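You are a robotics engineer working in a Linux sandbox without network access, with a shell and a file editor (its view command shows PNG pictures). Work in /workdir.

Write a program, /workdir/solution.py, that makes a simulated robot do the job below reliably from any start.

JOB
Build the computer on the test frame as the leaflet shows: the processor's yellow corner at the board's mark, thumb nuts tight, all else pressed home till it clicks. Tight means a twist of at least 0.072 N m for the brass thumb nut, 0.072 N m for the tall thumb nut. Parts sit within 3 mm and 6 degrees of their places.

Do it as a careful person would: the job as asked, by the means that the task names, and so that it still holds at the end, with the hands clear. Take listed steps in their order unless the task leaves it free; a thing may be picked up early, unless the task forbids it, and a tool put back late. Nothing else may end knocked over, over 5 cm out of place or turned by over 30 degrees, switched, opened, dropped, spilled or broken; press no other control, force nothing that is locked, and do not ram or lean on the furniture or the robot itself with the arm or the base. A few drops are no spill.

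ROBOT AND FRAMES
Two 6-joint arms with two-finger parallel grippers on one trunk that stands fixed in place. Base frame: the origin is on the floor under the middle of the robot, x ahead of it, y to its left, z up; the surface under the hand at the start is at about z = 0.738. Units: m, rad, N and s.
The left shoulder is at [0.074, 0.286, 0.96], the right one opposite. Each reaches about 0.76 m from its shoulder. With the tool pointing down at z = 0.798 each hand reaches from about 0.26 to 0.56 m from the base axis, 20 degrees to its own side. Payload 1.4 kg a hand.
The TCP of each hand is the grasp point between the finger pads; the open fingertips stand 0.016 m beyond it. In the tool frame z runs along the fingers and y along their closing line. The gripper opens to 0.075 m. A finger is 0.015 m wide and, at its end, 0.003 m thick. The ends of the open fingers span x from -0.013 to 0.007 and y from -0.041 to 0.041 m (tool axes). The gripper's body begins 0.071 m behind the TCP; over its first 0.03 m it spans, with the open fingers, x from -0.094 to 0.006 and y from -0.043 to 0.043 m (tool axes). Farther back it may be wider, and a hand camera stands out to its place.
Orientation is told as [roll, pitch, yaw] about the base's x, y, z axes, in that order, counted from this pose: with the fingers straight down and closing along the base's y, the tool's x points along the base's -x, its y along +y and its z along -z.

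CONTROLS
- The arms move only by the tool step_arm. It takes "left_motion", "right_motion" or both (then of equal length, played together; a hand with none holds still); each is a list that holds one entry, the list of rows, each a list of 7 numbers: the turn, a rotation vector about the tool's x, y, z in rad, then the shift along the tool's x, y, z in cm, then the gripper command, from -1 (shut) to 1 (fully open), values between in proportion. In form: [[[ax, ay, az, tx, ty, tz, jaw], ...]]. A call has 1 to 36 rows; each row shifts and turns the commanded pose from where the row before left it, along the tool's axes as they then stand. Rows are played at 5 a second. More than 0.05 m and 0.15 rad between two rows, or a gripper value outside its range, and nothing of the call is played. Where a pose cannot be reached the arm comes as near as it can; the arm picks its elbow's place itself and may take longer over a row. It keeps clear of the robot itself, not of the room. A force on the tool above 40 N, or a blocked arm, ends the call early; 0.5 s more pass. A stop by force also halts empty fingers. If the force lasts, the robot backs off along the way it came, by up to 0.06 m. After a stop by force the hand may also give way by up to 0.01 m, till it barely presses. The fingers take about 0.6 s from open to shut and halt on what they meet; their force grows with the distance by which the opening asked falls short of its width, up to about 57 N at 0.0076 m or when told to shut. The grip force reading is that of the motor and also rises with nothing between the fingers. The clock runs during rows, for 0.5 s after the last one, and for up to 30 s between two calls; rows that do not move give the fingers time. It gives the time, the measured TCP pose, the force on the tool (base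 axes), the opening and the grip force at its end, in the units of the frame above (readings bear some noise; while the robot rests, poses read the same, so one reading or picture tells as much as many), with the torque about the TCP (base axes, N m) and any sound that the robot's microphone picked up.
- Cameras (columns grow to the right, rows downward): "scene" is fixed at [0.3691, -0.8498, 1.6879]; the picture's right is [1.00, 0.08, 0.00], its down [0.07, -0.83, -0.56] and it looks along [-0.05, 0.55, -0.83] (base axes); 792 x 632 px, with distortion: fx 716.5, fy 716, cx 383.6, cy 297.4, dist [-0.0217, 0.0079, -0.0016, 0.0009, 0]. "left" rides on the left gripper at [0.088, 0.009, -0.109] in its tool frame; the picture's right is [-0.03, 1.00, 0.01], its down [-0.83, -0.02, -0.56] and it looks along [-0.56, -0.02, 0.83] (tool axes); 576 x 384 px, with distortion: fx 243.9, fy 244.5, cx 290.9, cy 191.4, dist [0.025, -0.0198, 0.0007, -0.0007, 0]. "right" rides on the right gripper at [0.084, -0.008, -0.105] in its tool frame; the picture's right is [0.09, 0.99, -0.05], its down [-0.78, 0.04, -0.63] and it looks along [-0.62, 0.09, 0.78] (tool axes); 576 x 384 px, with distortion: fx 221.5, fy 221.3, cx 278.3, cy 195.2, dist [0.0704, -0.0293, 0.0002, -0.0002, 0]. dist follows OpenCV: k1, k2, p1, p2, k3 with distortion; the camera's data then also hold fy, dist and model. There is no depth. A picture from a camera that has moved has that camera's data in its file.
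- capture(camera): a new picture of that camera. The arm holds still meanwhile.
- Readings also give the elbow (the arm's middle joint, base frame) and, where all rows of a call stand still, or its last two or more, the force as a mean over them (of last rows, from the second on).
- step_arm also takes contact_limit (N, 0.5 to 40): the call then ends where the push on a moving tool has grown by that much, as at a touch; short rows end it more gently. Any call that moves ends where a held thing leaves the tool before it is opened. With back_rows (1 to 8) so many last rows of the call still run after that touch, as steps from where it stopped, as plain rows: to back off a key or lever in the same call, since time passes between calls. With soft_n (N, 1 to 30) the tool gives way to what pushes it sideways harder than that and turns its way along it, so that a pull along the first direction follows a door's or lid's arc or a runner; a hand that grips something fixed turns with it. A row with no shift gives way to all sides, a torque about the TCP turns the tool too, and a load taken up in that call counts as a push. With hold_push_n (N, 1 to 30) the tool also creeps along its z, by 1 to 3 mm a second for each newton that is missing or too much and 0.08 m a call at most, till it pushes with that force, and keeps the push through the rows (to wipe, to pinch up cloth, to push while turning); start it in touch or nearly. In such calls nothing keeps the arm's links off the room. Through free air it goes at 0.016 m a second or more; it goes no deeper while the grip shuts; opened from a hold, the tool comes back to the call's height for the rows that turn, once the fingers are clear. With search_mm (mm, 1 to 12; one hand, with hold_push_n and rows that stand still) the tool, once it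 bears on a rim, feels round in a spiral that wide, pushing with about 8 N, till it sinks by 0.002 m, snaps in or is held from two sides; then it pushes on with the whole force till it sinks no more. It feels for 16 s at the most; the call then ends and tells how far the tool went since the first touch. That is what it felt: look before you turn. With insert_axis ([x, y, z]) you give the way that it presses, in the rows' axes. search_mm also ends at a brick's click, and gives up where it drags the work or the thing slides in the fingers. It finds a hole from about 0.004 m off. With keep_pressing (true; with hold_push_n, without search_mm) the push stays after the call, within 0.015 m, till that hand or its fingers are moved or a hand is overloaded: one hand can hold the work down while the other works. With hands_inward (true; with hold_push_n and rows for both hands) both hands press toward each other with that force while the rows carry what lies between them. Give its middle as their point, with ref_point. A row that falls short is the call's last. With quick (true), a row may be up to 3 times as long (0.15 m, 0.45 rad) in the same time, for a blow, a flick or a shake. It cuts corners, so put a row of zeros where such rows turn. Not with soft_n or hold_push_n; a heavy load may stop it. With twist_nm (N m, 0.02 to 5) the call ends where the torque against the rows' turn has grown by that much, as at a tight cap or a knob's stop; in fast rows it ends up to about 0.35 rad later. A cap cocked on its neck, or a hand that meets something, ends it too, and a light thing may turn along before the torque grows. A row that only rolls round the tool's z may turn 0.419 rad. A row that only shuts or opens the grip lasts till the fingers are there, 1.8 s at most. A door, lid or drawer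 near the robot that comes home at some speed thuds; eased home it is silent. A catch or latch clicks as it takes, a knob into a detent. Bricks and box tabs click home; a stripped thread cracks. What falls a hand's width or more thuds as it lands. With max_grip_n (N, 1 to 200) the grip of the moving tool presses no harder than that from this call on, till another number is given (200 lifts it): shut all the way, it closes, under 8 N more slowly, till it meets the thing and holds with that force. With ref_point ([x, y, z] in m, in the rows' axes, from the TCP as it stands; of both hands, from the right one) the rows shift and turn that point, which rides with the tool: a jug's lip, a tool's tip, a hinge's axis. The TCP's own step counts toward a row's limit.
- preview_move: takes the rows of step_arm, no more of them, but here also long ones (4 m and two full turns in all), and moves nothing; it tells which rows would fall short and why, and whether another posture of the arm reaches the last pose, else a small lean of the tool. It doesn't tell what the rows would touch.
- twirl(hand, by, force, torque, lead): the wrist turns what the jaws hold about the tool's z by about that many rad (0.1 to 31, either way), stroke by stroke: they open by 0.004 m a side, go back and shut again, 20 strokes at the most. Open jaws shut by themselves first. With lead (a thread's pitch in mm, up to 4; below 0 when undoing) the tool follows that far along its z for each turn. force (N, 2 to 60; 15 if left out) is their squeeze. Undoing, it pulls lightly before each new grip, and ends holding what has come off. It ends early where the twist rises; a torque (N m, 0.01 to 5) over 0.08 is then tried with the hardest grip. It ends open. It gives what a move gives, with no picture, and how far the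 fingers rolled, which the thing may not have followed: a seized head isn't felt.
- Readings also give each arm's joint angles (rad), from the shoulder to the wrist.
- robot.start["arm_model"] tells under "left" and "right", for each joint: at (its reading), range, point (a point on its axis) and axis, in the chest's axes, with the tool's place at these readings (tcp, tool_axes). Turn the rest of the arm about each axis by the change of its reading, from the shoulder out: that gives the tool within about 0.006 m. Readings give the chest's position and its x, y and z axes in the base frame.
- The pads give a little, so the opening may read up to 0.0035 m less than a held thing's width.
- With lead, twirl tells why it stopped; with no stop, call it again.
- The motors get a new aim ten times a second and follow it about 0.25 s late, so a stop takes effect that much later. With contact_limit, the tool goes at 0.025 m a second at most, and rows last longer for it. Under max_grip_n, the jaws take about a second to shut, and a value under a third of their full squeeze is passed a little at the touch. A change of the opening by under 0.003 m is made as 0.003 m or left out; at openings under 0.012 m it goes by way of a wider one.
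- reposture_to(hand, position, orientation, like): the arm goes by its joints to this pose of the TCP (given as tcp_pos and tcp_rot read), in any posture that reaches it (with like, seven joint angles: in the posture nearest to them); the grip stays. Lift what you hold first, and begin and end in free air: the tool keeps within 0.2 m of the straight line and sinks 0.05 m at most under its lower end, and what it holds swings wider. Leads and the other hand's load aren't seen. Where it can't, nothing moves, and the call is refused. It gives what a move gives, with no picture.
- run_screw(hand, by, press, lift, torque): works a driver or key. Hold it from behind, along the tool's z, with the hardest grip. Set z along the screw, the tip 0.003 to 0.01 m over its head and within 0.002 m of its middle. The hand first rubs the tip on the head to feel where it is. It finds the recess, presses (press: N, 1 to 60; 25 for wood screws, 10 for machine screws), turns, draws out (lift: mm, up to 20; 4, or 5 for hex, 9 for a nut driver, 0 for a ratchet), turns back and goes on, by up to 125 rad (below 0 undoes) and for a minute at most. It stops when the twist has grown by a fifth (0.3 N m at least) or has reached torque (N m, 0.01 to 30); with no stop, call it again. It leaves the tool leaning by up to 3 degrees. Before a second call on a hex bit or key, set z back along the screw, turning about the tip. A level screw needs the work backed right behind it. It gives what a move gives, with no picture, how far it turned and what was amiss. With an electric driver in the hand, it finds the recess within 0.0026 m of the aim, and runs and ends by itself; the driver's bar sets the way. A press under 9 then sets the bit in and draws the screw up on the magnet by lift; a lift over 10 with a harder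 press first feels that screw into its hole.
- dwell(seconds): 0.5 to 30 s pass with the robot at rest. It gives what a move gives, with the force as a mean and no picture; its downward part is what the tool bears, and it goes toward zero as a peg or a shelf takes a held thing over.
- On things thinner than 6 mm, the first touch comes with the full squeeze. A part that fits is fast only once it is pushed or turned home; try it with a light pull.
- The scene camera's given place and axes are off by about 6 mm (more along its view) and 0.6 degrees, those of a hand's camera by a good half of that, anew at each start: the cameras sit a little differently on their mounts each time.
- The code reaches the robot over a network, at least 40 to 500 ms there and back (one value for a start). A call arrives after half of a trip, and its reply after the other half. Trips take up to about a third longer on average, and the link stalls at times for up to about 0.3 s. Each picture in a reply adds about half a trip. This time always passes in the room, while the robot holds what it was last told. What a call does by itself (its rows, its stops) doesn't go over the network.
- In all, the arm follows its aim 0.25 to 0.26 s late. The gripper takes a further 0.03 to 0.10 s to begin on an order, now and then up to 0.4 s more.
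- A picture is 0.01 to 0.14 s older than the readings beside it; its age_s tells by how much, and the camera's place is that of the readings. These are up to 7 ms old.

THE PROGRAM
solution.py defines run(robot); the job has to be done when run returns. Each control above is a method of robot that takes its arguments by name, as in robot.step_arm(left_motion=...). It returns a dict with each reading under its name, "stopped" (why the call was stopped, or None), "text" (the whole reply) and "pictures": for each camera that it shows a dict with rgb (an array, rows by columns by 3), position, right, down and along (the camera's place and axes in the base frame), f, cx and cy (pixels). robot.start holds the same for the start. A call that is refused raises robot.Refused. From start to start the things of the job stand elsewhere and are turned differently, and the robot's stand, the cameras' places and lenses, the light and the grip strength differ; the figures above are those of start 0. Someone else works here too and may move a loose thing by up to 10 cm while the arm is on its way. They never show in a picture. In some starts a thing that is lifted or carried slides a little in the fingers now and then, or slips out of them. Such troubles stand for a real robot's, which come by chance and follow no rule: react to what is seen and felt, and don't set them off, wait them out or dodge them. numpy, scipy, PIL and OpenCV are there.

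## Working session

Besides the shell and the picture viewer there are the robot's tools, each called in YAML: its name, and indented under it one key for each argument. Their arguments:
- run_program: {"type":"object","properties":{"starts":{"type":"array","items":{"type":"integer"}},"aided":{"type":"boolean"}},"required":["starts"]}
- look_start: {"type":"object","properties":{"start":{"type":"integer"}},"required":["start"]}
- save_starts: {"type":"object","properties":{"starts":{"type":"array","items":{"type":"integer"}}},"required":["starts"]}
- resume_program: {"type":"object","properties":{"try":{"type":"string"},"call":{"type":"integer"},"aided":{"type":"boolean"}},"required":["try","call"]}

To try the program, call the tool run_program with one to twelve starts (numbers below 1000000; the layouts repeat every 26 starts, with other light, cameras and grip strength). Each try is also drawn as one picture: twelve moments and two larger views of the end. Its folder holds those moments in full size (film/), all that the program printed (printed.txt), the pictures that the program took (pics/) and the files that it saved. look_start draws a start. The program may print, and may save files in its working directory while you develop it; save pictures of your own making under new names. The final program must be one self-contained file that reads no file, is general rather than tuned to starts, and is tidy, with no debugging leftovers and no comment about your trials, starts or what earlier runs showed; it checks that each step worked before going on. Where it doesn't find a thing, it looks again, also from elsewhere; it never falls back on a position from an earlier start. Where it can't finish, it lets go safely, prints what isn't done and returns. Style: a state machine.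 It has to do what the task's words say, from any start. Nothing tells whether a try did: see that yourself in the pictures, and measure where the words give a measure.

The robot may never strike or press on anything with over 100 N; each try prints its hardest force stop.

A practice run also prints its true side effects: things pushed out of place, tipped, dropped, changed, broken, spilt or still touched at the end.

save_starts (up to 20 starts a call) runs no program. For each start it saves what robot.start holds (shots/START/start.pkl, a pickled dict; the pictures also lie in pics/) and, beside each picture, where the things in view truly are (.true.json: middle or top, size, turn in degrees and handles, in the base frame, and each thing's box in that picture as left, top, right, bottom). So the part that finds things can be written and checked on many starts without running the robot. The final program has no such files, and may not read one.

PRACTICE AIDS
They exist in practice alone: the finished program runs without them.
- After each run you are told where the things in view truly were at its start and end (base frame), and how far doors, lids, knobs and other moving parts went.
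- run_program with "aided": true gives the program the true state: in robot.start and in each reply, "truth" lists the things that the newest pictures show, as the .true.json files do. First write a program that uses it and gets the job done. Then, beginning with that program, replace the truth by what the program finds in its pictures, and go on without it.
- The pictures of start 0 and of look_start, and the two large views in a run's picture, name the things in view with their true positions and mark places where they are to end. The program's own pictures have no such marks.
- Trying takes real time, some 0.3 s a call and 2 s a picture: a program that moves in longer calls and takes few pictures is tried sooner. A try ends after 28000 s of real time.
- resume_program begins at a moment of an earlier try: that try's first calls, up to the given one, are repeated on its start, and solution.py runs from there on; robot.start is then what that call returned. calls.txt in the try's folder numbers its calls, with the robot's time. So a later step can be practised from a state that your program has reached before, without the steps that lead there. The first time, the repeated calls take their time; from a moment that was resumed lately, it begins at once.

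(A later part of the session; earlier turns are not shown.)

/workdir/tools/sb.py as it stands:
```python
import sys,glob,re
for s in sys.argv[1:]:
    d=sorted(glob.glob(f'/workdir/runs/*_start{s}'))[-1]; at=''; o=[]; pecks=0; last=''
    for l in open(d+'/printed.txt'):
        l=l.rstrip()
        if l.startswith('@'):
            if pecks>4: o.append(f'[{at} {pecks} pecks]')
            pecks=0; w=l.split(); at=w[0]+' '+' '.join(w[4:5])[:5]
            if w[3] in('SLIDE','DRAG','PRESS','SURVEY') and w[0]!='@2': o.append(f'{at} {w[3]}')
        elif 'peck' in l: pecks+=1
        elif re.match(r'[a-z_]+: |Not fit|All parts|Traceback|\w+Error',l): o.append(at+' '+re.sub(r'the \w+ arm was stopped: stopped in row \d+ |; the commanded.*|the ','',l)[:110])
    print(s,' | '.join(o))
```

run_program:
  starts: [364,389,391,397,398,399,400,402,403,405,406,407]
  aided: true

```text
start 364: the program ran to its end; ended at 736 s after 532 calls; force stops 0; side effects: none; picture: runs/065_start364/film.png
truly, at the start (base frame, m): test frame middle [0.433, -0.068, 0.756], turned 169.0 degrees; mainboard middle [0.434, 0.176, 0.753], turned -168.0 degrees; processor middle [0.358, -0.302, 0.751], turned -99.0 degrees; heat sink middle [0.452, -0.297, 0.755], turned -5.0 degrees; brass thumb nut middle [0.326, 0.064, 0.744], turned 63.0 degrees; brass thumb nut middle [0.294, -0.306, 0.744], turned 75.0 degrees; brass thumb nut middle [0.389, 0.335, 0.744], turned -174.0 degrees; brass thumb nut middle [0.474, 0.305, 0.744], turned 100.0 degrees; storage module middle [0.282, -0.41, 0.745], turned -71.0 degrees; tall thumb nut middle [0.32, 0.138, 0.744], turned -120.0 degrees; tall thumb nut middle [0.282, -0.499, 0.744], turned -125.0 degrees; cooling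 fan middle [0.382, -0.452, 0.745], turned -2.0 degrees; fan guard middle [0.316, -0.597, 0.743], turned -63.0 degrees; memory module middle [0.593, -0.36, 0.757], turned 90.0 degrees; memory module middle [0.624, -0.36, 0.757], turned 90.0 degrees; network card middle [0.466, -0.438, 0.743], turned -18.0 degrees
truly, at the end (base frame, m): test frame middle [0.433, -0.068, 0.756], turned 169.0 degrees; mainboard middle [0.433, -0.068, 0.778], turned 170.0 degrees; heat sink middle [0.435, -0.081, 0.788], turned -10.0 degrees; brass thumb nut middle [0.326, 0.064, 0.744], turned 63.0 degrees; brass thumb nut middle [0.294, -0.306, 0.744], turned 75.0 degrees; storage module middle [0.367, -0.072, 0.771], turned -10.0 degrees; tall thumb nut middle [0.282, -0.499, 0.744], turned -125.0 degrees; cooling fan middle [0.435, -0.081, 0.807], turned 80.0 degrees; fan guard middle [0.435, -0.081, 0.814], turned -100.0 degrees; memory module middle [0.439, -0.035, 0.781], turned 170.0 degrees; memory module middle [0.443, -0.012, 0.781], turned 170.0 degrees; network card middle [0.5, -0.083, 0.787], turned 170.0 degrees; yellow boot stick middle [0.446, 0.004, 0.788], turned 168.0 degrees; chip carrier middle [0.358, -0.302, 0.744], turned -99.0 degrees

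start 389: the program ran to its end; ended at 1118 s after 604 calls; force stops 0; side effects: none; picture: runs/065_start389/film.png
truly, at the start (base frame, m): test frame middle [0.565, 0.275, 0.766], turned 7.0 degrees; mainboard middle [0.584, 0.51, 0.764], turned 129.0 degrees; processor middle [0.343, -0.004, 0.762], turned -68.0 degrees; heat sink middle [0.603, -0.278, 0.766], turned -25.0 degrees; brass thumb nut middle [0.393, 0.379, 0.755], turned 166.0 degrees; brass thumb nut middle [0.431, 0.399, 0.755], turned -93.0 degrees; brass thumb nut middle [0.505, -0.109, 0.755], turned 107.0 degrees; brass thumb nut middle [0.404, 0.571, 0.755], turned -44.0 degrees; storage module middle [0.358, 0.278, 0.756], turned -21.0 degrees; tall thumb nut middle [0.363, -0.112, 0.755], turned 103.0 degrees; tall thumb nut middle [0.437, 0.504, 0.755], turned 42.0 degrees; cooling fan middle [0.758, -0.165, 0.756], turned 25.0 degrees; fan guard middle [0.439, -0.188, 0.753], turned -81.0 degrees; memory module middle [0.501, -0.002, 0.768], turned 103.0 degrees; memory module middle [0.555, 0.014, 0.768], turned -76.0 degrees; network card middle [0.644, 0.093, 0.753], turned 111.0 degrees
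truly, at the end (base frame, m):

start 391: the program ran to its end; ended at 1243 s after 795 calls; force stops 0; side effects: none; picture: runs/065_start391/film.png
truly, at the start (base frame, m): test frame middle [0.504, 0.085, 0.763], turned -34.0 degrees; mainboard middle [0.606, 0.316, 0.76], turned -6.0 degrees; processor middle [0.381, -0.108, 0.758], turned -103.0 degrees; heat sink middle [0.46, -0.146, 0.762], turned -130.0 degrees; brass thumb nut middle [0.425, 0.3, 0.751], turned -93.0 degrees; brass thumb nut middle [0.479, -0.238, 0.751], turned -34.0 degrees; brass thumb nut middle [0.383, 0.327, 0.751], turned -49.0 degrees; brass thumb nut middle [0.459, 0.424, 0.751], turned -127.0 degrees; storage module middle [0.338, -0.246, 0.752], turned 56.0 degrees; tall thumb nut middle [0.345, -0.19, 0.751], turned -116.0 degrees; tall thumb nut middle [0.466, 0.331, 0.751], turned 175.0 degrees; cooling fan middle [0.415, -0.383, 0.752], turned -30.0 degrees; fan guard middle [0.614, -0.306, 0.75], turned -39.0 degrees; memory module middle [0.626, -0.129, 0.764], turned 71.0 degrees; memory module middle [0.655, -0.139, 0.764], turned 71.0 degrees; network card middle [0.726, -0.249, 0.75], turned -7.0 degrees
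truly, at the end (base frame, m): test frame middle [0.504, 0.085, 0.763], turned -34.0 degrees; mainboard middle [0.504, 0.085, 0.784], turned -33.0 degrees; heat sink middle [0.506, 0.097, 0.795], turned -33.0 degrees; brass thumb nut middle [0.425, 0.3, 0.751], turned -93.0 degrees; brass thumb nut middle [0.479, -0.238, 0.751], turned -34.0 degrees; brass thumb nut middle [0.383, 0.327, 0.751], turned -49.0 degrees; brass thumb nut middle [0.459, 0.424, 0.751], turned -127.0 degrees; storage module middle [0.565, 0.063, 0.778], turned 147.0 degrees; tall thumb nut middle [0.345, -0.19, 0.751], turned -116.0 degrees; tall thumb nut middle [0.466, 0.331, 0.751], turned 175.0 degrees; cooling fan middle [0.506, 0.097, 0.813], turned -33.0 degrees; fan guard middle [0.506, 0.097, 0.82], turned 56.0 degrees; memory module middle [0.485, 0.057, 0.788], turned -33.0 degrees; memory module middle [0.473, 0.038, 0.788], turned -33.0 degrees; network card middle [0.448, 0.125, 0.794], turned -33.0 degrees; yellow boot stick middle [0.464, 0.024, 0.795], turned -33.0 degrees

start 397: the program ran to its end; ended at 1527 s after 814 calls; force stops 0; side effects: none; picture: runs/065_start397/film.png
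truly, at the start (base frame, m): test frame middle [0.527, 0.138, 0.767], turned 166.0 degrees; mainboard middle [0.577, 0.402, 0.764], turned -178.0 degrees; processor middle [0.385, 0.021, 0.763], turned -111.0 degrees; heat sink middle [0.503, -0.107, 0.766], turned -85.0 degrees; brass thumb nut middle [0.416, 0.244, 0.756], turned -77.0 degrees; brass thumb nut middle [0.486, 0.286, 0.756], turned 110.0 degrees; brass thumb nut middle [0.35, -0.166, 0.756], turned -20.0 degrees; brass thumb nut middle [0.467, 0.33, 0.756], turned 51.0 degrees; storage module middle [0.398, 0.168, 0.757], turned 176.0 degrees; tall thumb nut middle [0.46, 0.407, 0.755], turned 44.0 degrees; tall thumb nut middle [0.501, -0.347, 0.755], turned -45.0 degrees; cooling fan middle [0.756, -0.242, 0.757], turned 29.0 degrees; fan guard middle [0.365, -0.261, 0.754], turned 36.0 degrees; memory module middle [0.639, -0.164, 0.769], turned 101.0 degrees; memory module middle [0.67, -0.158, 0.769], turned 101.0 degrees; network card middle [0.599, -0.338, 0.754], turned 21.0 degrees
truly, at the end (base frame, m): test frame middle [0.524, 0.128, 0.767], turned 154.0 degrees; mainboard middle [0.524, 0.128, 0.789], turned 154.0 degrees; heat sink middle [0.524, 0.115, 0.799], turned -26.0 degrees; brass thumb nut middle [0.416, 0.244, 0.756], turned -77.0 degrees; brass thumb nut middle [0.486, 0.286, 0.756], turned 110.0 degrees; brass thumb nut middle [0.35, -0.166, 0.756], turned -20.0 degrees; brass thumb nut middle [0.467, 0.33, 0.756], turned 51.0 degrees; storage module middle [0.46, 0.143, 0.783], turned 154.0 degrees; tall thumb nut middle [0.46, 0.407, 0.755], turned 44.0 degrees; tall thumb nut middle [0.501, -0.347, 0.755], turned -45.0 degrees; cooling fan middle [0.524, 0.115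, 0.818], turned 64.0 degrees; fan guard middle [0.524, 0.115, 0.825], turned 64.0 degrees; memory module middle [0.539, 0.158, 0.792], turned 154.0 degrees; memory module middle [0.549, 0.179, 0.792], turned 154.0 degrees; network card middle [0.585, 0.096, 0.798], turned 153.0 degrees; yellow boot stick middle [0.556, 0.194, 0.799], turned 154.0 degrees

start 398: the program ran to its end; ended at 894 s after 563 calls; force stops 0; side effects: none; picture: runs/065_start398/film.png
truly, at the start (base frame, m): test frame middle [0.537, 0.026, 0.748], turned -96.0 degrees; mainboard middle [0.562, 0.392, 0.745], turned -95.0 degrees; processor middle [0.403, -0.145, 0.743], turned 91.0 degrees; heat sink middle [0.523, -0.147, 0.747], turned -90.0 degrees; brass thumb nut middle [0.532, 0.173, 0.736], turned 34.0 degrees; brass thumb nut middle [0.58, 0.24, 0.736], turned 146.0 degrees; brass thumb nut middle [0.491, 0.238, 0.736], turned 30.0 degrees; brass thumb nut middle [0.389, 0.286, 0.736], turned -24.0 degrees; storage module middle [0.458, -0.234, 0.737], turned -16.0 degrees; tall thumb nut middle [0.561, -0.297, 0.736], turned 52.0 degrees; tall thumb nut middle [0.382, -0.29, 0.736], turned -55.0 degrees; cooling fan middle [0.646, -0.337, 0.737], turned 119.0 degrees; fan guard middle [0.564, -0.422, 0.735], turned 47.0 degrees; memory module middle [0.624, -0.181, 0.75], turned -93.0 degrees; memory module middle [0.656, -0.183, 0.75], turned -93.0 degrees; network card middle [0.438, -0.374, 0.735], turned 48.0 degrees
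truly, at the end (base frame, m): test frame middle [0.537, 0.026, 0.748], turned -96.0 degrees; mainboard middle [0.537, 0.026, 0.771], turned -96.0 degrees; heat sink middle [0.55, 0.03, 0.782], turned -96.0 degrees; brass thumb nut middle [0.532, 0.173, 0.736], turned 34.0 degrees; brass thumb nut middle [0.58, 0.24, 0.736], turned 146.0 degrees; brass thumb nut middle [0.491, 0.238, 0.736], turned 30.0 degrees; brass thumb nut middle [0.389, 0.286, 0.736], turned -24.0 degrees; storage module middle [0.546, -0.041, 0.764], turned -96.0 degrees; tall thumb nut middle [0.561, -0.297, 0.736], turned 52.0 degrees; tall thumb nut middle [0.382, -0.29, 0.736], turned -55.0 degrees; cooling fan middle [0.55, 0.03, 0.801], turned 84.0 degrees; fan guard middle [0.55, 0.03, 0.808], turned -6.0 degrees; memory module middle [0.503, 0.03, 0.774], turned -96.0 degrees; memory module middle [0.479, 0.032, 0.774], turned -96.0 degrees; network card middle [0.547, 0.096, 0.78], turned -96.0 degrees; yellow boot stick middle [0.462, 0.034, 0.781], turned 84.0 degrees

start 399: the program ran to its end; ended at 584 s after 357 calls; force stops 0; side effects: none; picture: runs/065_start399/film.png
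truly, at the start (base frame, m): test frame middle [0.56, -0.034, 0.751], turned 162.0 degrees; mainboard middle [0.633, 0.218, 0.749], turned 174.0 degrees; processor middle [0.541, -0.551, 0.746], turned 75.0 degrees; heat sink middle [0.397, -0.347, 0.751], turned -128.0 degrees; brass thumb nut middle [0.319, -0.398, 0.74], turned -92.0 degrees; brass thumb nut middle [0.465, 0.139, 0.74], turned -169.0 degrees; brass thumb nut middle [0.427, 0.203, 0.74], turned 49.0 degrees; brass thumb nut middle [0.479, 0.234, 0.74], turned -111.0 degrees; storage module middle [0.416, -0.464, 0.74], turned -104.0 degrees; tall thumb nut middle [0.335, -0.493, 0.739], turned -171.0 degrees; tall thumb nut middle [0.383, -0.016, 0.739], turned 52.0 degrees; cooling fan middle [0.387, -0.192, 0.74], turned -31.0 degrees; fan guard middle [0.69, -0.408, 0.738], turned 77.0 degrees; memory module middle [0.58, -0.3, 0.753], turned -116.0 degrees; memory module middle [0.609, -0.314, 0.753], turned 64.0 degrees; network card middle [0.338, -0.252, 0.738], turned 154.0 degrees
truly, at the end (base frame, m): test frame middle [0.56, -0.034, 0.751], turned 162.0 degrees; mainboard middle [0.56, -0.034, 0.774], turned 162.0 degrees; heat sink middle [0.56, -0.046, 0.785], turned 162.0 degrees; brass thumb nut middle [0.465, 0.139, 0.74], turned -169.0 degrees; brass thumb nut middle [0.427, 0.203, 0.74], turned 49.0 degrees; brass thumb nut middle [0.479, 0.234, 0.74], turned -111.0 degrees; storage module middle [0.492, -0.028, 0.767], turned -19.0 degrees; tall thumb nut middle [0.383, -0.016, 0.739], turned 52.0 degrees; cooling fan middle [0.56, -0.046, 0.804], turned -18.0 degrees; fan guard middle [0.568, -0.115, 0.787], turned 71.0 degrees; memory module middle [0.58, -0.3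, 0.753], turned -116.0 degrees; memory module middle [0.609, -0.314, 0.753], turned 64.0 degrees; network card middle [0.338, -0.252, 0.738], turned 154.0 degrees; yellow boot stick middle [0.531, -0.298, 0.758], turned 59.0 degrees; slotted stand middle [0.576, -0.298, 0.74], turned -116.0 degrees

start 400: the program ran to its end; ended at 1244 s after 906 calls; force stops 0; side effects: none; picture: runs/065_start400/film.png
truly, at the start (base frame, m): test frame middle [0.472, 0.342, 0.762], turned 45.0 degrees; mainboard middle [0.506, 0.641, 0.76], turned -138.0 degrees; processor middle [0.414, 0.04, 0.758], turned 82.0 degrees; heat sink middle [0.509, 0.095, 0.762], turned -73.0 degrees; brass thumb nut middle [0.314, 0.278, 0.751], turned 69.0 degrees; brass thumb nut middle [0.425, -0.05, 0.751], turned -158.0 degrees; brass thumb nut middle [0.308, 0.511, 0.751], turned -122.0 degrees; brass thumb nut middle [0.218, 0.567, 0.751], turned 43.0 degrees; storage module middle [0.477, -0.145, 0.752], turned -82.0 degrees; tall thumb nut middle [0.341, 0.541, 0.751], turned -166.0 degrees; tall thumb nut middle [0.531, -0.05, 0.751], turned -64.0 degrees; cooling fan middle [0.583, -0.157, 0.752], turned 0.0 degrees; fan guard middle [0.648, -0.031, 0.75], turned 47.0 degrees; memory module middle [0.617, 0.141, 0.764], turned 104.0 degrees; memory module middle [0.647, 0.148, 0.764], turned 104.0 degrees; network card middle [0.381, 0.131, 0.75], turned 166.0 degrees
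truly, at the end (base frame, m): test frame middle [0.472, 0.342, 0.762], turned 45.0 degrees; mainboard middle [0.471, 0.342, 0.785], turned 45.0 degrees; heat sink middle [0.459, 0.348, 0.795], turned 45.0 degrees; brass thumb nut middle [0.314, 0.278, 0.751], turned 69.0 degrees; brass thumb nut middle [0.405, -0.113, 0.751], turned -48.0 degrees; brass thumb nut middle [0.308, 0.511, 0.751], turned -122.0 degrees; brass thumb nut middle [0.218, 0.567, 0.751], turned 43.0 degrees; storage module middle [0.506, 0.398, 0.778], turned -135.0 degrees; tall thumb nut middle [0.341, 0.541, 0.751], turned -166.0 degrees; tall thumb nut middle [0.531, -0.05, 0.751], turned -64.0 degrees; cooling fan middle [0.459, 0.348, 0.814], turned -46.0 degrees; fan guard middle [0.459, 0.348, 0.821], turned 135.0 degrees; memory module middle [0.495, 0.318, 0.788], turned 45.0 degrees; memory module middle [0.511, 0.301, 0.788], turned 45.0 degrees; network card middle [0.42, 0.295, 0.794], turned 44.0 degrees; yellow boot stick middle [0.523, 0.289, 0.795], turned 45.0 degrees

start 402: the program ran to its end; ended at 1230 s after 738 calls; force stops 0; side effects: none; picture: runs/065_start402/film.png
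truly, at the start (base frame, m): test frame middle [0.558, -0.025, 0.767], turned -71.0 degrees; mainboard middle [0.61, 0.262, 0.764], turned 70.0 degrees; processor middle [0.449, -0.245, 0.763], turned -120.0 degrees; heat sink middle [0.541, -0.234, 0.766], turned -79.0 degrees; brass thumb nut middle [0.398, 0.174, 0.756], turned 160.0 degrees; brass thumb nut middle [0.388, 0.243, 0.756], turned 157.0 degrees; brass thumb nut middle [0.375, -0.273, 0.756], turned -178.0 degrees; brass thumb nut middle [0.391, 0.334, 0.756], turned -103.0 degrees; storage module middle [0.665, -0.454, 0.757], turned -95.0 degrees; tall thumb nut middle [0.445, 0.244, 0.756], turned -178.0 degrees; tall thumb nut middle [0.348, -0.437, 0.755], turned -176.0 degrees; cooling fan middle [0.574, -0.374, 0.757], turned -157.0 degrees; fan guard middle [0.685, -0.352, 0.754], turned 3.0 degrees; memory module middle [0.695, -0.182, 0.769], turned 104.0 degrees; memory module middle [0.725, -0.175, 0.769], turned 104.0 degrees; network card middle [0.441, -0.443, 0.754], turned -30.0 degrees
truly, at the end (base frame, m): test frame middle [0.558, -0.025, 0.767], turned -71.0 degrees; mainboard middle [0.559, -0.025, 0.788], turned -71.0 degrees; heat sink middle [0.568, -0.017, 0.799], turned -71.0 degrees; brass thumb nut middle [0.398, 0.174, 0.756], turned 160.0 degrees; brass thumb nut middle [0.388, 0.243, 0.756], turned 157.0 degrees; brass thumb nut middle [0.375, -0.273, 0.756], turned -178.0 degrees; brass thumb nut middle [0.391, 0.334, 0.756], turned -103.0 degrees; storage module middle [0.594, -0.08, 0.782], turned -70.0 degrees; tall thumb nut middle [0.445, 0.244, 0.756], turned -178.0 degrees; tall thumb nut middle [0.348, -0.437, 0.755], turned -176.0 degrees; cooling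 fan middle [0.568, -0.017, 0.817], turned -160.0 degrees; fan guard middle [0.568, -0.017, 0.824], turned 19.0 degrees; memory module middle [0.527, -0.036, 0.792], turned -71.0 degrees; memory module middle [0.506, -0.044, 0.792], turned -71.0 degrees; network card middle [0.441, -0.443, 0.754], turned -30.0 degrees; yellow boot stick middle [0.44, -0.07, 0.758], turned 78.0 degrees

start 403: the program ran to its end; ended at 1234 s after 698 calls; force stops 0; side effects: none; picture: runs/065_start403/film.png
truly, at the start (base frame, m): test frame middle [0.535, 0.157, 0.763], turned -116.0 degrees; mainboard middle [0.594, 0.402, 0.761], turned 152.0 degrees; processor middle [0.316, -0.051, 0.758], turned -104.0 degrees; heat sink middle [0.424, -0.024, 0.763], turned -99.0 degrees; brass thumb nut middle [0.393, 0.282, 0.752], turned 73.0 degrees; brass thumb nut middle [0.344, -0.299, 0.752], turned 106.0 degrees; brass thumb nut middle [0.42, 0.393, 0.752], turned 175.0 degrees; brass thumb nut middle [0.285, -0.202, 0.752], turned -97.0 degrees; storage module middle [0.459, 0.421, 0.753], turned -125.0 degrees; tall thumb nut middle [0.33, -0.193, 0.752], turned 49.0 degrees; tall thumb nut middle [0.353, 0.207, 0.752], turned -138.0 degrees; cooling fan middle [0.43, -0.271, 0.753], turned -27.0 degrees; fan guard middle [0.675, -0.149, 0.751], turned 101.0 degrees; memory module middle [0.582, -0.096, 0.765], turned 87.0 degrees; memory module middle [0.613, -0.097, 0.765], turned 87.0 degrees; network card middle [0.341, 0.025, 0.751], turned 167.0 degrees
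truly, at the end (base frame, m): test frame middle [0.534, 0.157, 0.763], turned -116.0 degrees; mainboard middle [0.534, 0.157, 0.786], turned -116.0 degrees; heat sink middle [0.546, 0.156, 0.796], turned -116.0 degrees; brass thumb nut middle [0.344, -0.299, 0.752], turned 106.0 degrees; brass thumb nut middle [0.42, 0.393, 0.752], turned 175.0 degrees; storage module middle [0.519, 0.092, 0.779], turned -116.0 degrees; tall thumb nut middle [0.33, -0.193, 0.752], turned 49.0 degrees; cooling fan middle [0.546, 0.156, 0.815], turned -116.0 degrees; fan guard middle [0.546, 0.156, 0.822], turned 154.0 degrees; memory module middle [0.503, 0.172, 0.789], turned -116.0 degrees; memory module middle [0.482, 0.182, 0.789], turned -116.0 degrees; network card middle [0.567, 0.219, 0.795], turned -115.0 degrees; yellow boot stick middle [0.467, 0.19, 0.796], turned 64.0 degrees

start 405: the program ran to its end; ended at 479 s after 227 calls; force stops 0; side effects: none; picture: runs/065_start405/film.png
truly, at the start (base frame, m): test frame middle [0.447, 0.011, 0.759], turned 157.0 degrees; mainboard middle [0.577, 0.265, 0.756], turned -27.0 degrees; processor middle [0.476, -0.305, 0.753], turned 129.0 degrees; heat sink middle [0.455, -0.214, 0.758], turned -99.0 degrees; brass thumb nut middle [0.328, -0.411, 0.747], turned 129.0 degrees; brass thumb nut middle [0.423, 0.176, 0.75], turned -47.0 degrees; brass thumb nut middle [0.429, 0.317, 0.747], turned -98.0 degrees; brass thumb nut middle [0.342, 0.214, 0.747], turned 131.0 degrees; storage module middle [0.363, -0.169, 0.748], turned 116.0 degrees; tall thumb nut middle [0.339, -0.301, 0.747], turned -61.0 degrees; tall thumb nut middle [0.436, 0.469, 0.747], turned 61.0 degrees; cooling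 fan middle [0.555, -0.428, 0.748], turned 99.0 degrees; fan guard middle [0.484, -0.477, 0.745], turned 121.0 degrees; memory module middle [0.636, -0.142, 0.761], turned 78.0 degrees; memory module middle [0.669, -0.149, 0.761], turned 78.0 degrees; network card middle [0.557, -0.319, 0.745], turned -122.0 degrees
truly, at the end (base frame, m): test frame middle [0.447, 0.011, 0.759], turned 157.0 degrees; mainboard middle [0.447, 0.012, 0.782], turned 157.0 degrees; processor middle [0.535, -0.083, 0.75], turned -23.0 degrees; heat sink middle [0.455, -0.214, 0.758], turned -99.0 degrees; brass thumb nut middle [0.423, 0.176, 0.75], turned -47.0 degrees; brass thumb nut middle [0.429, 0.317, 0.747], turned -98.0 degrees; brass thumb nut middle [0.342, 0.214, 0.747], turned 131.0 degrees; storage module middle [0.363, -0.169, 0.748], turned 116.0 degrees; tall thumb nut middle [0.339, -0.301, 0.747], turned -61.0 degrees; tall thumb nut middle [0.436, 0.469, 0.747], turned 61.0 degrees; cooling fan middle [0.555, -0.428, 0.748], turned 99.0 degrees; fan guard middle [0.484, -0.477, 0.745], turned 121.0 degrees; memory module middle [0.636, -0.142, 0.761], turned 78.0 degrees; memory module middle [0.669, -0.149, 0.761], turned 78.0 degrees; network card middle [0.557, -0.319, 0.745], turned -122.0 degrees; yellow boot stick middle [0.604, -0.157, 0.766], turned 75.0 degrees

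start 406: the program ran to its end; ended at 924 s after 568 calls; force stops 0; side effects: none; picture: runs/065_start406/film.png
truly, at the start (base frame, m): test frame middle [0.505, 0.079, 0.755], turned -109.0 degrees; mainboard middle [0.599, 0.394, 0.753], turned 113.0 degrees; processor middle [0.506, -0.539, 0.752], turned 94.0 degrees; heat sink middle [0.449, -0.126, 0.755], turned -17.0 degrees; brass thumb nut middle [0.346, 0.13, 0.744], turned -39.0 degrees; brass thumb nut middle [0.315, 0.178, 0.744], turned -137.0 degrees; brass thumb nut middle [0.46, 0.388, 0.744], turned 88.0 degrees; brass thumb nut middle [0.315, -0.179, 0.744], turned -25.0 degrees; storage module middle [0.352, -0.315, 0.745], turned -158.0 degrees; tall thumb nut middle [0.417, -0.202, 0.744], turned 18.0 degrees; tall thumb nut middle [0.389, 0.385, 0.744], turned 148.0 degrees; cooling fan middle [0.604, -0.356, 0.745], turned 79.0 degrees; fan guard middle [0.483, -0.373, 0.743], turned -40.0 degrees; memory module middle [0.591, -0.206, 0.757], turned 113.0 degrees; memory module middle [0.619, -0.193, 0.757], turned 113.0 degrees; network card middle [0.321, -0.1, 0.743], turned 91.0 degrees
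truly, at the end (base frame, m): test frame middle [0.505, 0.079, 0.755], turned -109.0 degrees; mainboard middle [0.505, 0.079, 0.777], turned -109.0 degrees; heat sink middle [0.517, 0.08, 0.787], turned 71.0 degrees; brass thumb nut middle [0.346, 0.13, 0.744], turned -39.0 degrees; brass thumb nut middle [0.315, 0.178, 0.744], turned -137.0 degrees; brass thumb nut middle [0.46, 0.388, 0.744], turned 88.0 degrees; brass thumb nut middle [0.315, -0.179, 0.744], turned -25.0 degrees; storage module middle [0.498, 0.014, 0.771], turned -109.0 degrees; tall thumb nut middle [0.417, -0.202, 0.744], turned 18.0 degrees; tall thumb nut middle [0.389, 0.385, 0.744], turned 148.0 degrees; cooling fan middle [0.517, 0.08, 0.805], turned 161.0 degrees; fan guard middle [0.517, 0.08, 0.813], turned 71.0 degrees; memory module middle [0.473, 0.09, 0.78], turned -109.0 degrees; memory module middle [0.452, 0.097, 0.78], turned -109.0 degrees; network card middle [0.529, 0.142, 0.786], turned -109.0 degrees; yellow boot stick middle [0.437, 0.102, 0.787], turned -109.0 degrees

start 407: the program ran to its end; ended at 1251 s after 693 calls; force stops 0; side effects: none; picture: runs/065_start407/film.png
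truly, at the start (base frame, m): test frame middle [0.523, 0.054, 0.763], turned -2.0 degrees; mainboard middle [0.571, 0.297, 0.761], turned 81.0 degrees; processor middle [0.316, -0.068, 0.759], turned 72.0 degrees; heat sink middle [0.593, -0.337, 0.763], turned -79.0 degrees; brass thumb nut middle [0.447, 0.284, 0.752], turned -62.0 degrees; brass thumb nut middle [0.472, 0.387, 0.752], turned -34.0 degrees; brass thumb nut middle [0.414, 0.428, 0.752], turned -36.0 degrees; brass thumb nut middle [0.589, 0.459, 0.752], turned 100.0 degrees; storage module middle [0.198, -0.355, 0.753], turned -114.0 degrees; tall thumb nut middle [0.278, -0.146, 0.752], turned -68.0 degrees; tall thumb nut middle [0.357, -0.253, 0.752], turned -67.0 degrees; cooling fan middle [0.335, -0.33, 0.753], turned 32.0 degrees; fan guard middle [0.39, -0.122, 0.75], turned -84.0 degrees; memory module middle [0.491, -0.184, 0.765], turned -109.0 degrees; memory module middle [0.522, -0.195, 0.765], turned 71.0 degrees; network card middle [0.312, 0.042, 0.75], turned 88.0 degrees
truly, at the end (base frame, m): test frame middle [0.523, 0.054, 0.763], turned -2.0 degrees; mainboard middle [0.522, 0.054, 0.785], turned -3.0 degrees; processor middle [0.518, 0.066, 0.777], turned -3.0 degrees; heat sink middle [0.518, 0.067, 0.796], turned -3.0 degrees; brass thumb nut middle [0.447, 0.284, 0.752], turned -62.0 degrees; brass thumb nut middle [0.472, 0.387, 0.752], turned -34.0 degrees; brass thumb nut middle [0.414, 0.428, 0.752], turned -36.0 degrees; brass thumb nut middle [0.589, 0.459, 0.752], turned 100.0 degrees; storage module middle [0.588, 0.067, 0.779], turned -2.0 degrees; tall thumb nut middle [0.278, -0.146, 0.752], turned -68.0 degrees; tall thumb nut middle [0.357, -0.253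, 0.752], turned -67.0 degrees; cooling fan middle [0.518, 0.067, 0.815], turned 87.0 degrees; fan guard middle [0.518, 0.067, 0.822], turned -93.0 degrees; memory module middle [0.521, 0.02, 0.789], turned -2.0 degrees; memory module middle [0.52, -0.003, 0.789], turned -2.0 degrees; network card middle [0.453, 0.06, 0.795], turned -2.0 degrees
```

```bash
cd /workdir; for s in 364 389 391 397 398 399 400 402 403 405 406 407; do python tools/sb.py $s; grep -c "All parts are" runs/065_start$s/printed.txt; done
```

```text
364 @127 proce PRESS | @292 slott SLIDE | [@474 netwo 8 pecks] | @526 netwo All parts are fitted.
1
389 @121 proce PRESS | @154 stora insert: storage module cannot be brought there as it sits in fingers | [@245 heat 5 pecks] | @399 fan PRESS | @416 boot take: boot stick is not where it was | @433 boot SURVEY | @536 memor hand_over: jaws stopped at 0.0 mm on memory module | @564 memor hand_over: jaws stopped at 0.0 mm on memory module
0
391 @143 proce PRESS | @258 heat check: heat sink does not sit on its seat | @386 boot take: boot stick lies otherwise than was thought | @420 slott SLIDE | [@568 memor 6 pecks] | @775 slott SLIDE | @792 slott All parts are fitted.
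1
397 @132 proce PRESS | @239 cooli DRAG | @251 cooli DRAG | @263 cooli DRAG | @275 cooli DRAG | @288 cooli DRAG | @403 slott SLIDE | @475 memor PRESS | @615 mainb SLIDE | @719 netwo PRESS | @741 netwo check: network card does not sit on its seat | @791 slott SLIDE | @811 slott All parts are fitted.
1
398 @149 proce PRESS | [@274 fan 6 pecks] | @316 slott SLIDE | @540 slott SLIDE | @560 slott All parts are fitted.
1
399 [@85 mainb 6 pecks] | @150 proce PRESS | @279 fan insert: (right hand): held thing left tool | @295 fan SURVEY
0
400 @99 proce take: (left hand): held thing left tool | @153 proce PRESS | @476 slott SLIDE | @681 netwo check: network card does not sit on its seat | @741 netwo hand_over: left hand does not see network card | @773 netwo hand_over: left hand does not see network card | @851 netwo check: network card does not sit on its seat | @902 netwo All parts are fitted.
1
402 [@127 proce 9 pecks] | @171 proce PRESS | @321 slott SLIDE | @439 memor PRESS | [@573 boot 5 pecks] | @620 boot check: boot stick does not sit on its seat | @641 boot SURVEY | @702 boot take: boot stick is not where it was | @714 boot take: boot stick is not where it was | @730 boot take: boot stick is not where it was
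0
403 @130 proce PRESS | @153 stora take: storage module is not where it was | [@215 heat 5 pecks] | @379 boot take: boot stick lies otherwise than was thought | @382 boot take: boot stick is not where it was | @494 slott SLIDE | @568 memor PRESS | @694 netwo All parts are fitted.
1
405 @150 proce insert: (right hand): held thing left tool | @166 proce SURVEY
0
406 [@146 proce 6 pecks] | @178 proce PRESS | @398 slott SLIDE | @564 netwo All parts are fitted.
1
407 @100 proce take: processor lies otherwise than was thought | @113 proce take: processor lies otherwise than was thought | @124 proce take: processor lies otherwise than was thought | @171 proce PRESS | @330 fan insert: (left hand): held thing left tool | @456 memor PRESS | [@499 memor 14 pecks] | @689 netwo All parts are fitted.
1
```

```bash
cd /workdir && cat tools/log.py; python tools/log.py 405 120 230; python tools/log.py 399 255 360; cat dev/replay.py dev/pic.py
```

```text
"""log.py start [from_call [to_call]] : condensed log, looks on one line"""
import sys,glob,re
d=sorted(glob.glob(f'/workdir/runs/*{sys.argv[1]}' if '_' in sys.argv[1] else f'/workdir/runs/*_start{sys.argv[1]}'))[-1]; lo=int(sys.argv[2]) if len(sys.argv)>2 else 0; hi=int(sys.argv[3]) if len(sys.argv)>3 else 1e9
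skip=sys.argv[4] if len(sys.argv)>4 else '^$'
n=0; out=d[9:]
for l in open(d+'/printed.txt'):
    l=re.sub(' +',' ',l.strip()).replace('[ ','[').replace(' ]',']').replace('. ',' ').replace('.]',']')
    m=re.match(r'[@#](\d+)',l)
    if m: n=int(m[1])
    if not l or not lo<=n<=hi or re.search(' (CHOOSE|PLAN)',l) or re.search(skip,l): continue
    out+=(' ' if l[0]=='#' else '\n')+l.replace('; ',',').replace(' q',':').replace(' s','/') if l[0]=='#' else '\n'+l
print(out)
runs/065_start405 #120 l test:56/2,mainb:65/3 #123 l test:60/3,mainb:63/4
peck 0.0 0.0 [-0.1 1.2 -1.5 1.3 -0 10.8] #127 l test:65/10,mainb:64/14
peck 0.0 0.0 [-1.5 -2.6 -2.1 -0.1 -0.3 0.2]
@130 t294 real632 CHECK mainboard #131 l test:62/6,mainb:67/0
sits [3.1 -4.7 -1.2 0.3 0 1]
@131 t294 real633 TAKE processor 0.7 R20[0,0,1]= #134 r heat:71/6,netwo:76/2,cooli:74/3,proce:75/2 #137 r proce:72/8 #142 r proce:71/2 #148 r proce:69/0 #150 r proce:69/2
held [0.4 0.3 -0.1] c556
@150 t322 real651 INSERT processor
!! 151 ['stopped in row 12 (right hand): the held thing left the tool; the commanded pose is now the measured one']
insert: the right arm was stopped: stopped in row 12 (right hand): the held thing left the tool; the commanded pose is now the measured one
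@151 t327 real654 RECOVER processor #156 r mainb:74/4
@156 t332 real658 FIND processor
@166 t361 real678 SURVEY processor
scale 0.990 missing ['processor']
@227 t478 real769 FIND processor
END @227 t478 real769
runs/065_start399
@262 t415 real757 CHECK cooling fan
@262 t415 real757 TAKE fan guard 1.9 R45[0,0,8]= #264 r/lott:59/11,fan g:80/13 #268 r fan g:76/5 #270 r fan g:68/7 #277 r fan g:65/3 #279 r fan g:63/3
held [0.5 -0.1 2.4] cinf
@279 t437 real771 INSERT fan guard
!! 280 ['heard: thud', 'stopped in row 21 (right hand): the held thing left the tool; the commanded pose is now the measured one']
insert: the right arm was stopped: stopped in row 21 (right hand): the held thing left the tool; the commanded pose is now the measured one
@280 t443 real775 RECOVER fan guard #285 r mainb:61/5
@285 t449 real778 FIND fan guard
@295 t478 real796 SURVEY fan guard
scale 0.972 missing ['fan guard']
@357 t584 real875 FIND fan guard
END @357 t584 real875
"""replay(run, ckrun, first, last): yields (builder, arm, view, call) for each picture of a run"""
import sys; sys.path[:0]=['/workdir/dev']
from pic import *
def replay(r,ckr,n0,n1):
    b=ck(ckr,n0); w=b.world; d=rundir(r)
    for o in w.things+w.arms+b.seats+[b]:
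        for k,v in DEFAULTS.items(): o.__dict__.setdefault(k,v)
    mv={int(l.split()[0]):l.split() for l in open(d+'/moves.txt')}
    for l in open(d+'/calls.txt'):
        n=int(l.split()[0])
        if not n0<n<=n1: continue
        if 'capture' in l:
            p=pic(r,n); arm=w.arms[p['hand']=='right']; arm.capture=lambda:p; yield b,arm,real_look(w,arm),n
        elif n in mv:
            m=mv[n]; arm=w.arms[m[1]=='r']; h=arm.hand; q=np.array(m[3:9],float)/1e3; T=tool_pose(h,q)@DOWN
            arm.take({'text':'',h+'_opening':float(m[m.index('op')+1])*MM,h+'_joint angles':np.insert(q*JOINT_SIGNS[h]+JOINT_ZEROS,2,0),h+'_tcp_pos':T[:3,3],h+'_tcp_rot':Rotation.from_matrix(T[:3,:3]).as_euler('xyz')})
def tw(A,B): x=to_twist(inverse(A)@B); return '(%.1f %.1f %.1f|%.1f %.1f %.1f)'%(*x[:3]/DEG,*x[3:]/MM)
import sys; sys.path[:0]=['/workdir/dev','/workdir/tools']
import json,glob
import run as R
from run import *
def rundir(r): return sorted(glob.glob(f'/workdir/runs/*{r}' if '_' in str(r) else f'/workdir/runs/*_start{r}'))[-1]
def pic(r,call):
    d=rundir(r); caps=[int(l.split()[0]) for l in open(d+'/calls.txt') if 'capture' in l]; k=caps.index(call)+1
    fs=sorted((f for f in glob.glob(f'{d}/pics/*.png') if '/000_' not in f),key=lambda f:int(os.path.basename(f).split('_')[0])); f=fs[k-1-(len(caps)-len(fs))]
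    p=json.load(open(f[:-4]+'.json')); p['rgb']=cv2.imread(f)[:,:,::-1]; p['hand']=f[:-4].split('_')[-1]; return p
def ck(r,n): return restore(f'{rundir(r)}/ck{n}.pkl')[0]
def opening(r,call,hand):
    o=None
    for l in open(rundir(r)+'/moves.txt'):
        w=l.split()
        if int(w[0])<call and w[1]==hand[0]: o=float(w[w.index('op')+1])*MM
    return o
```

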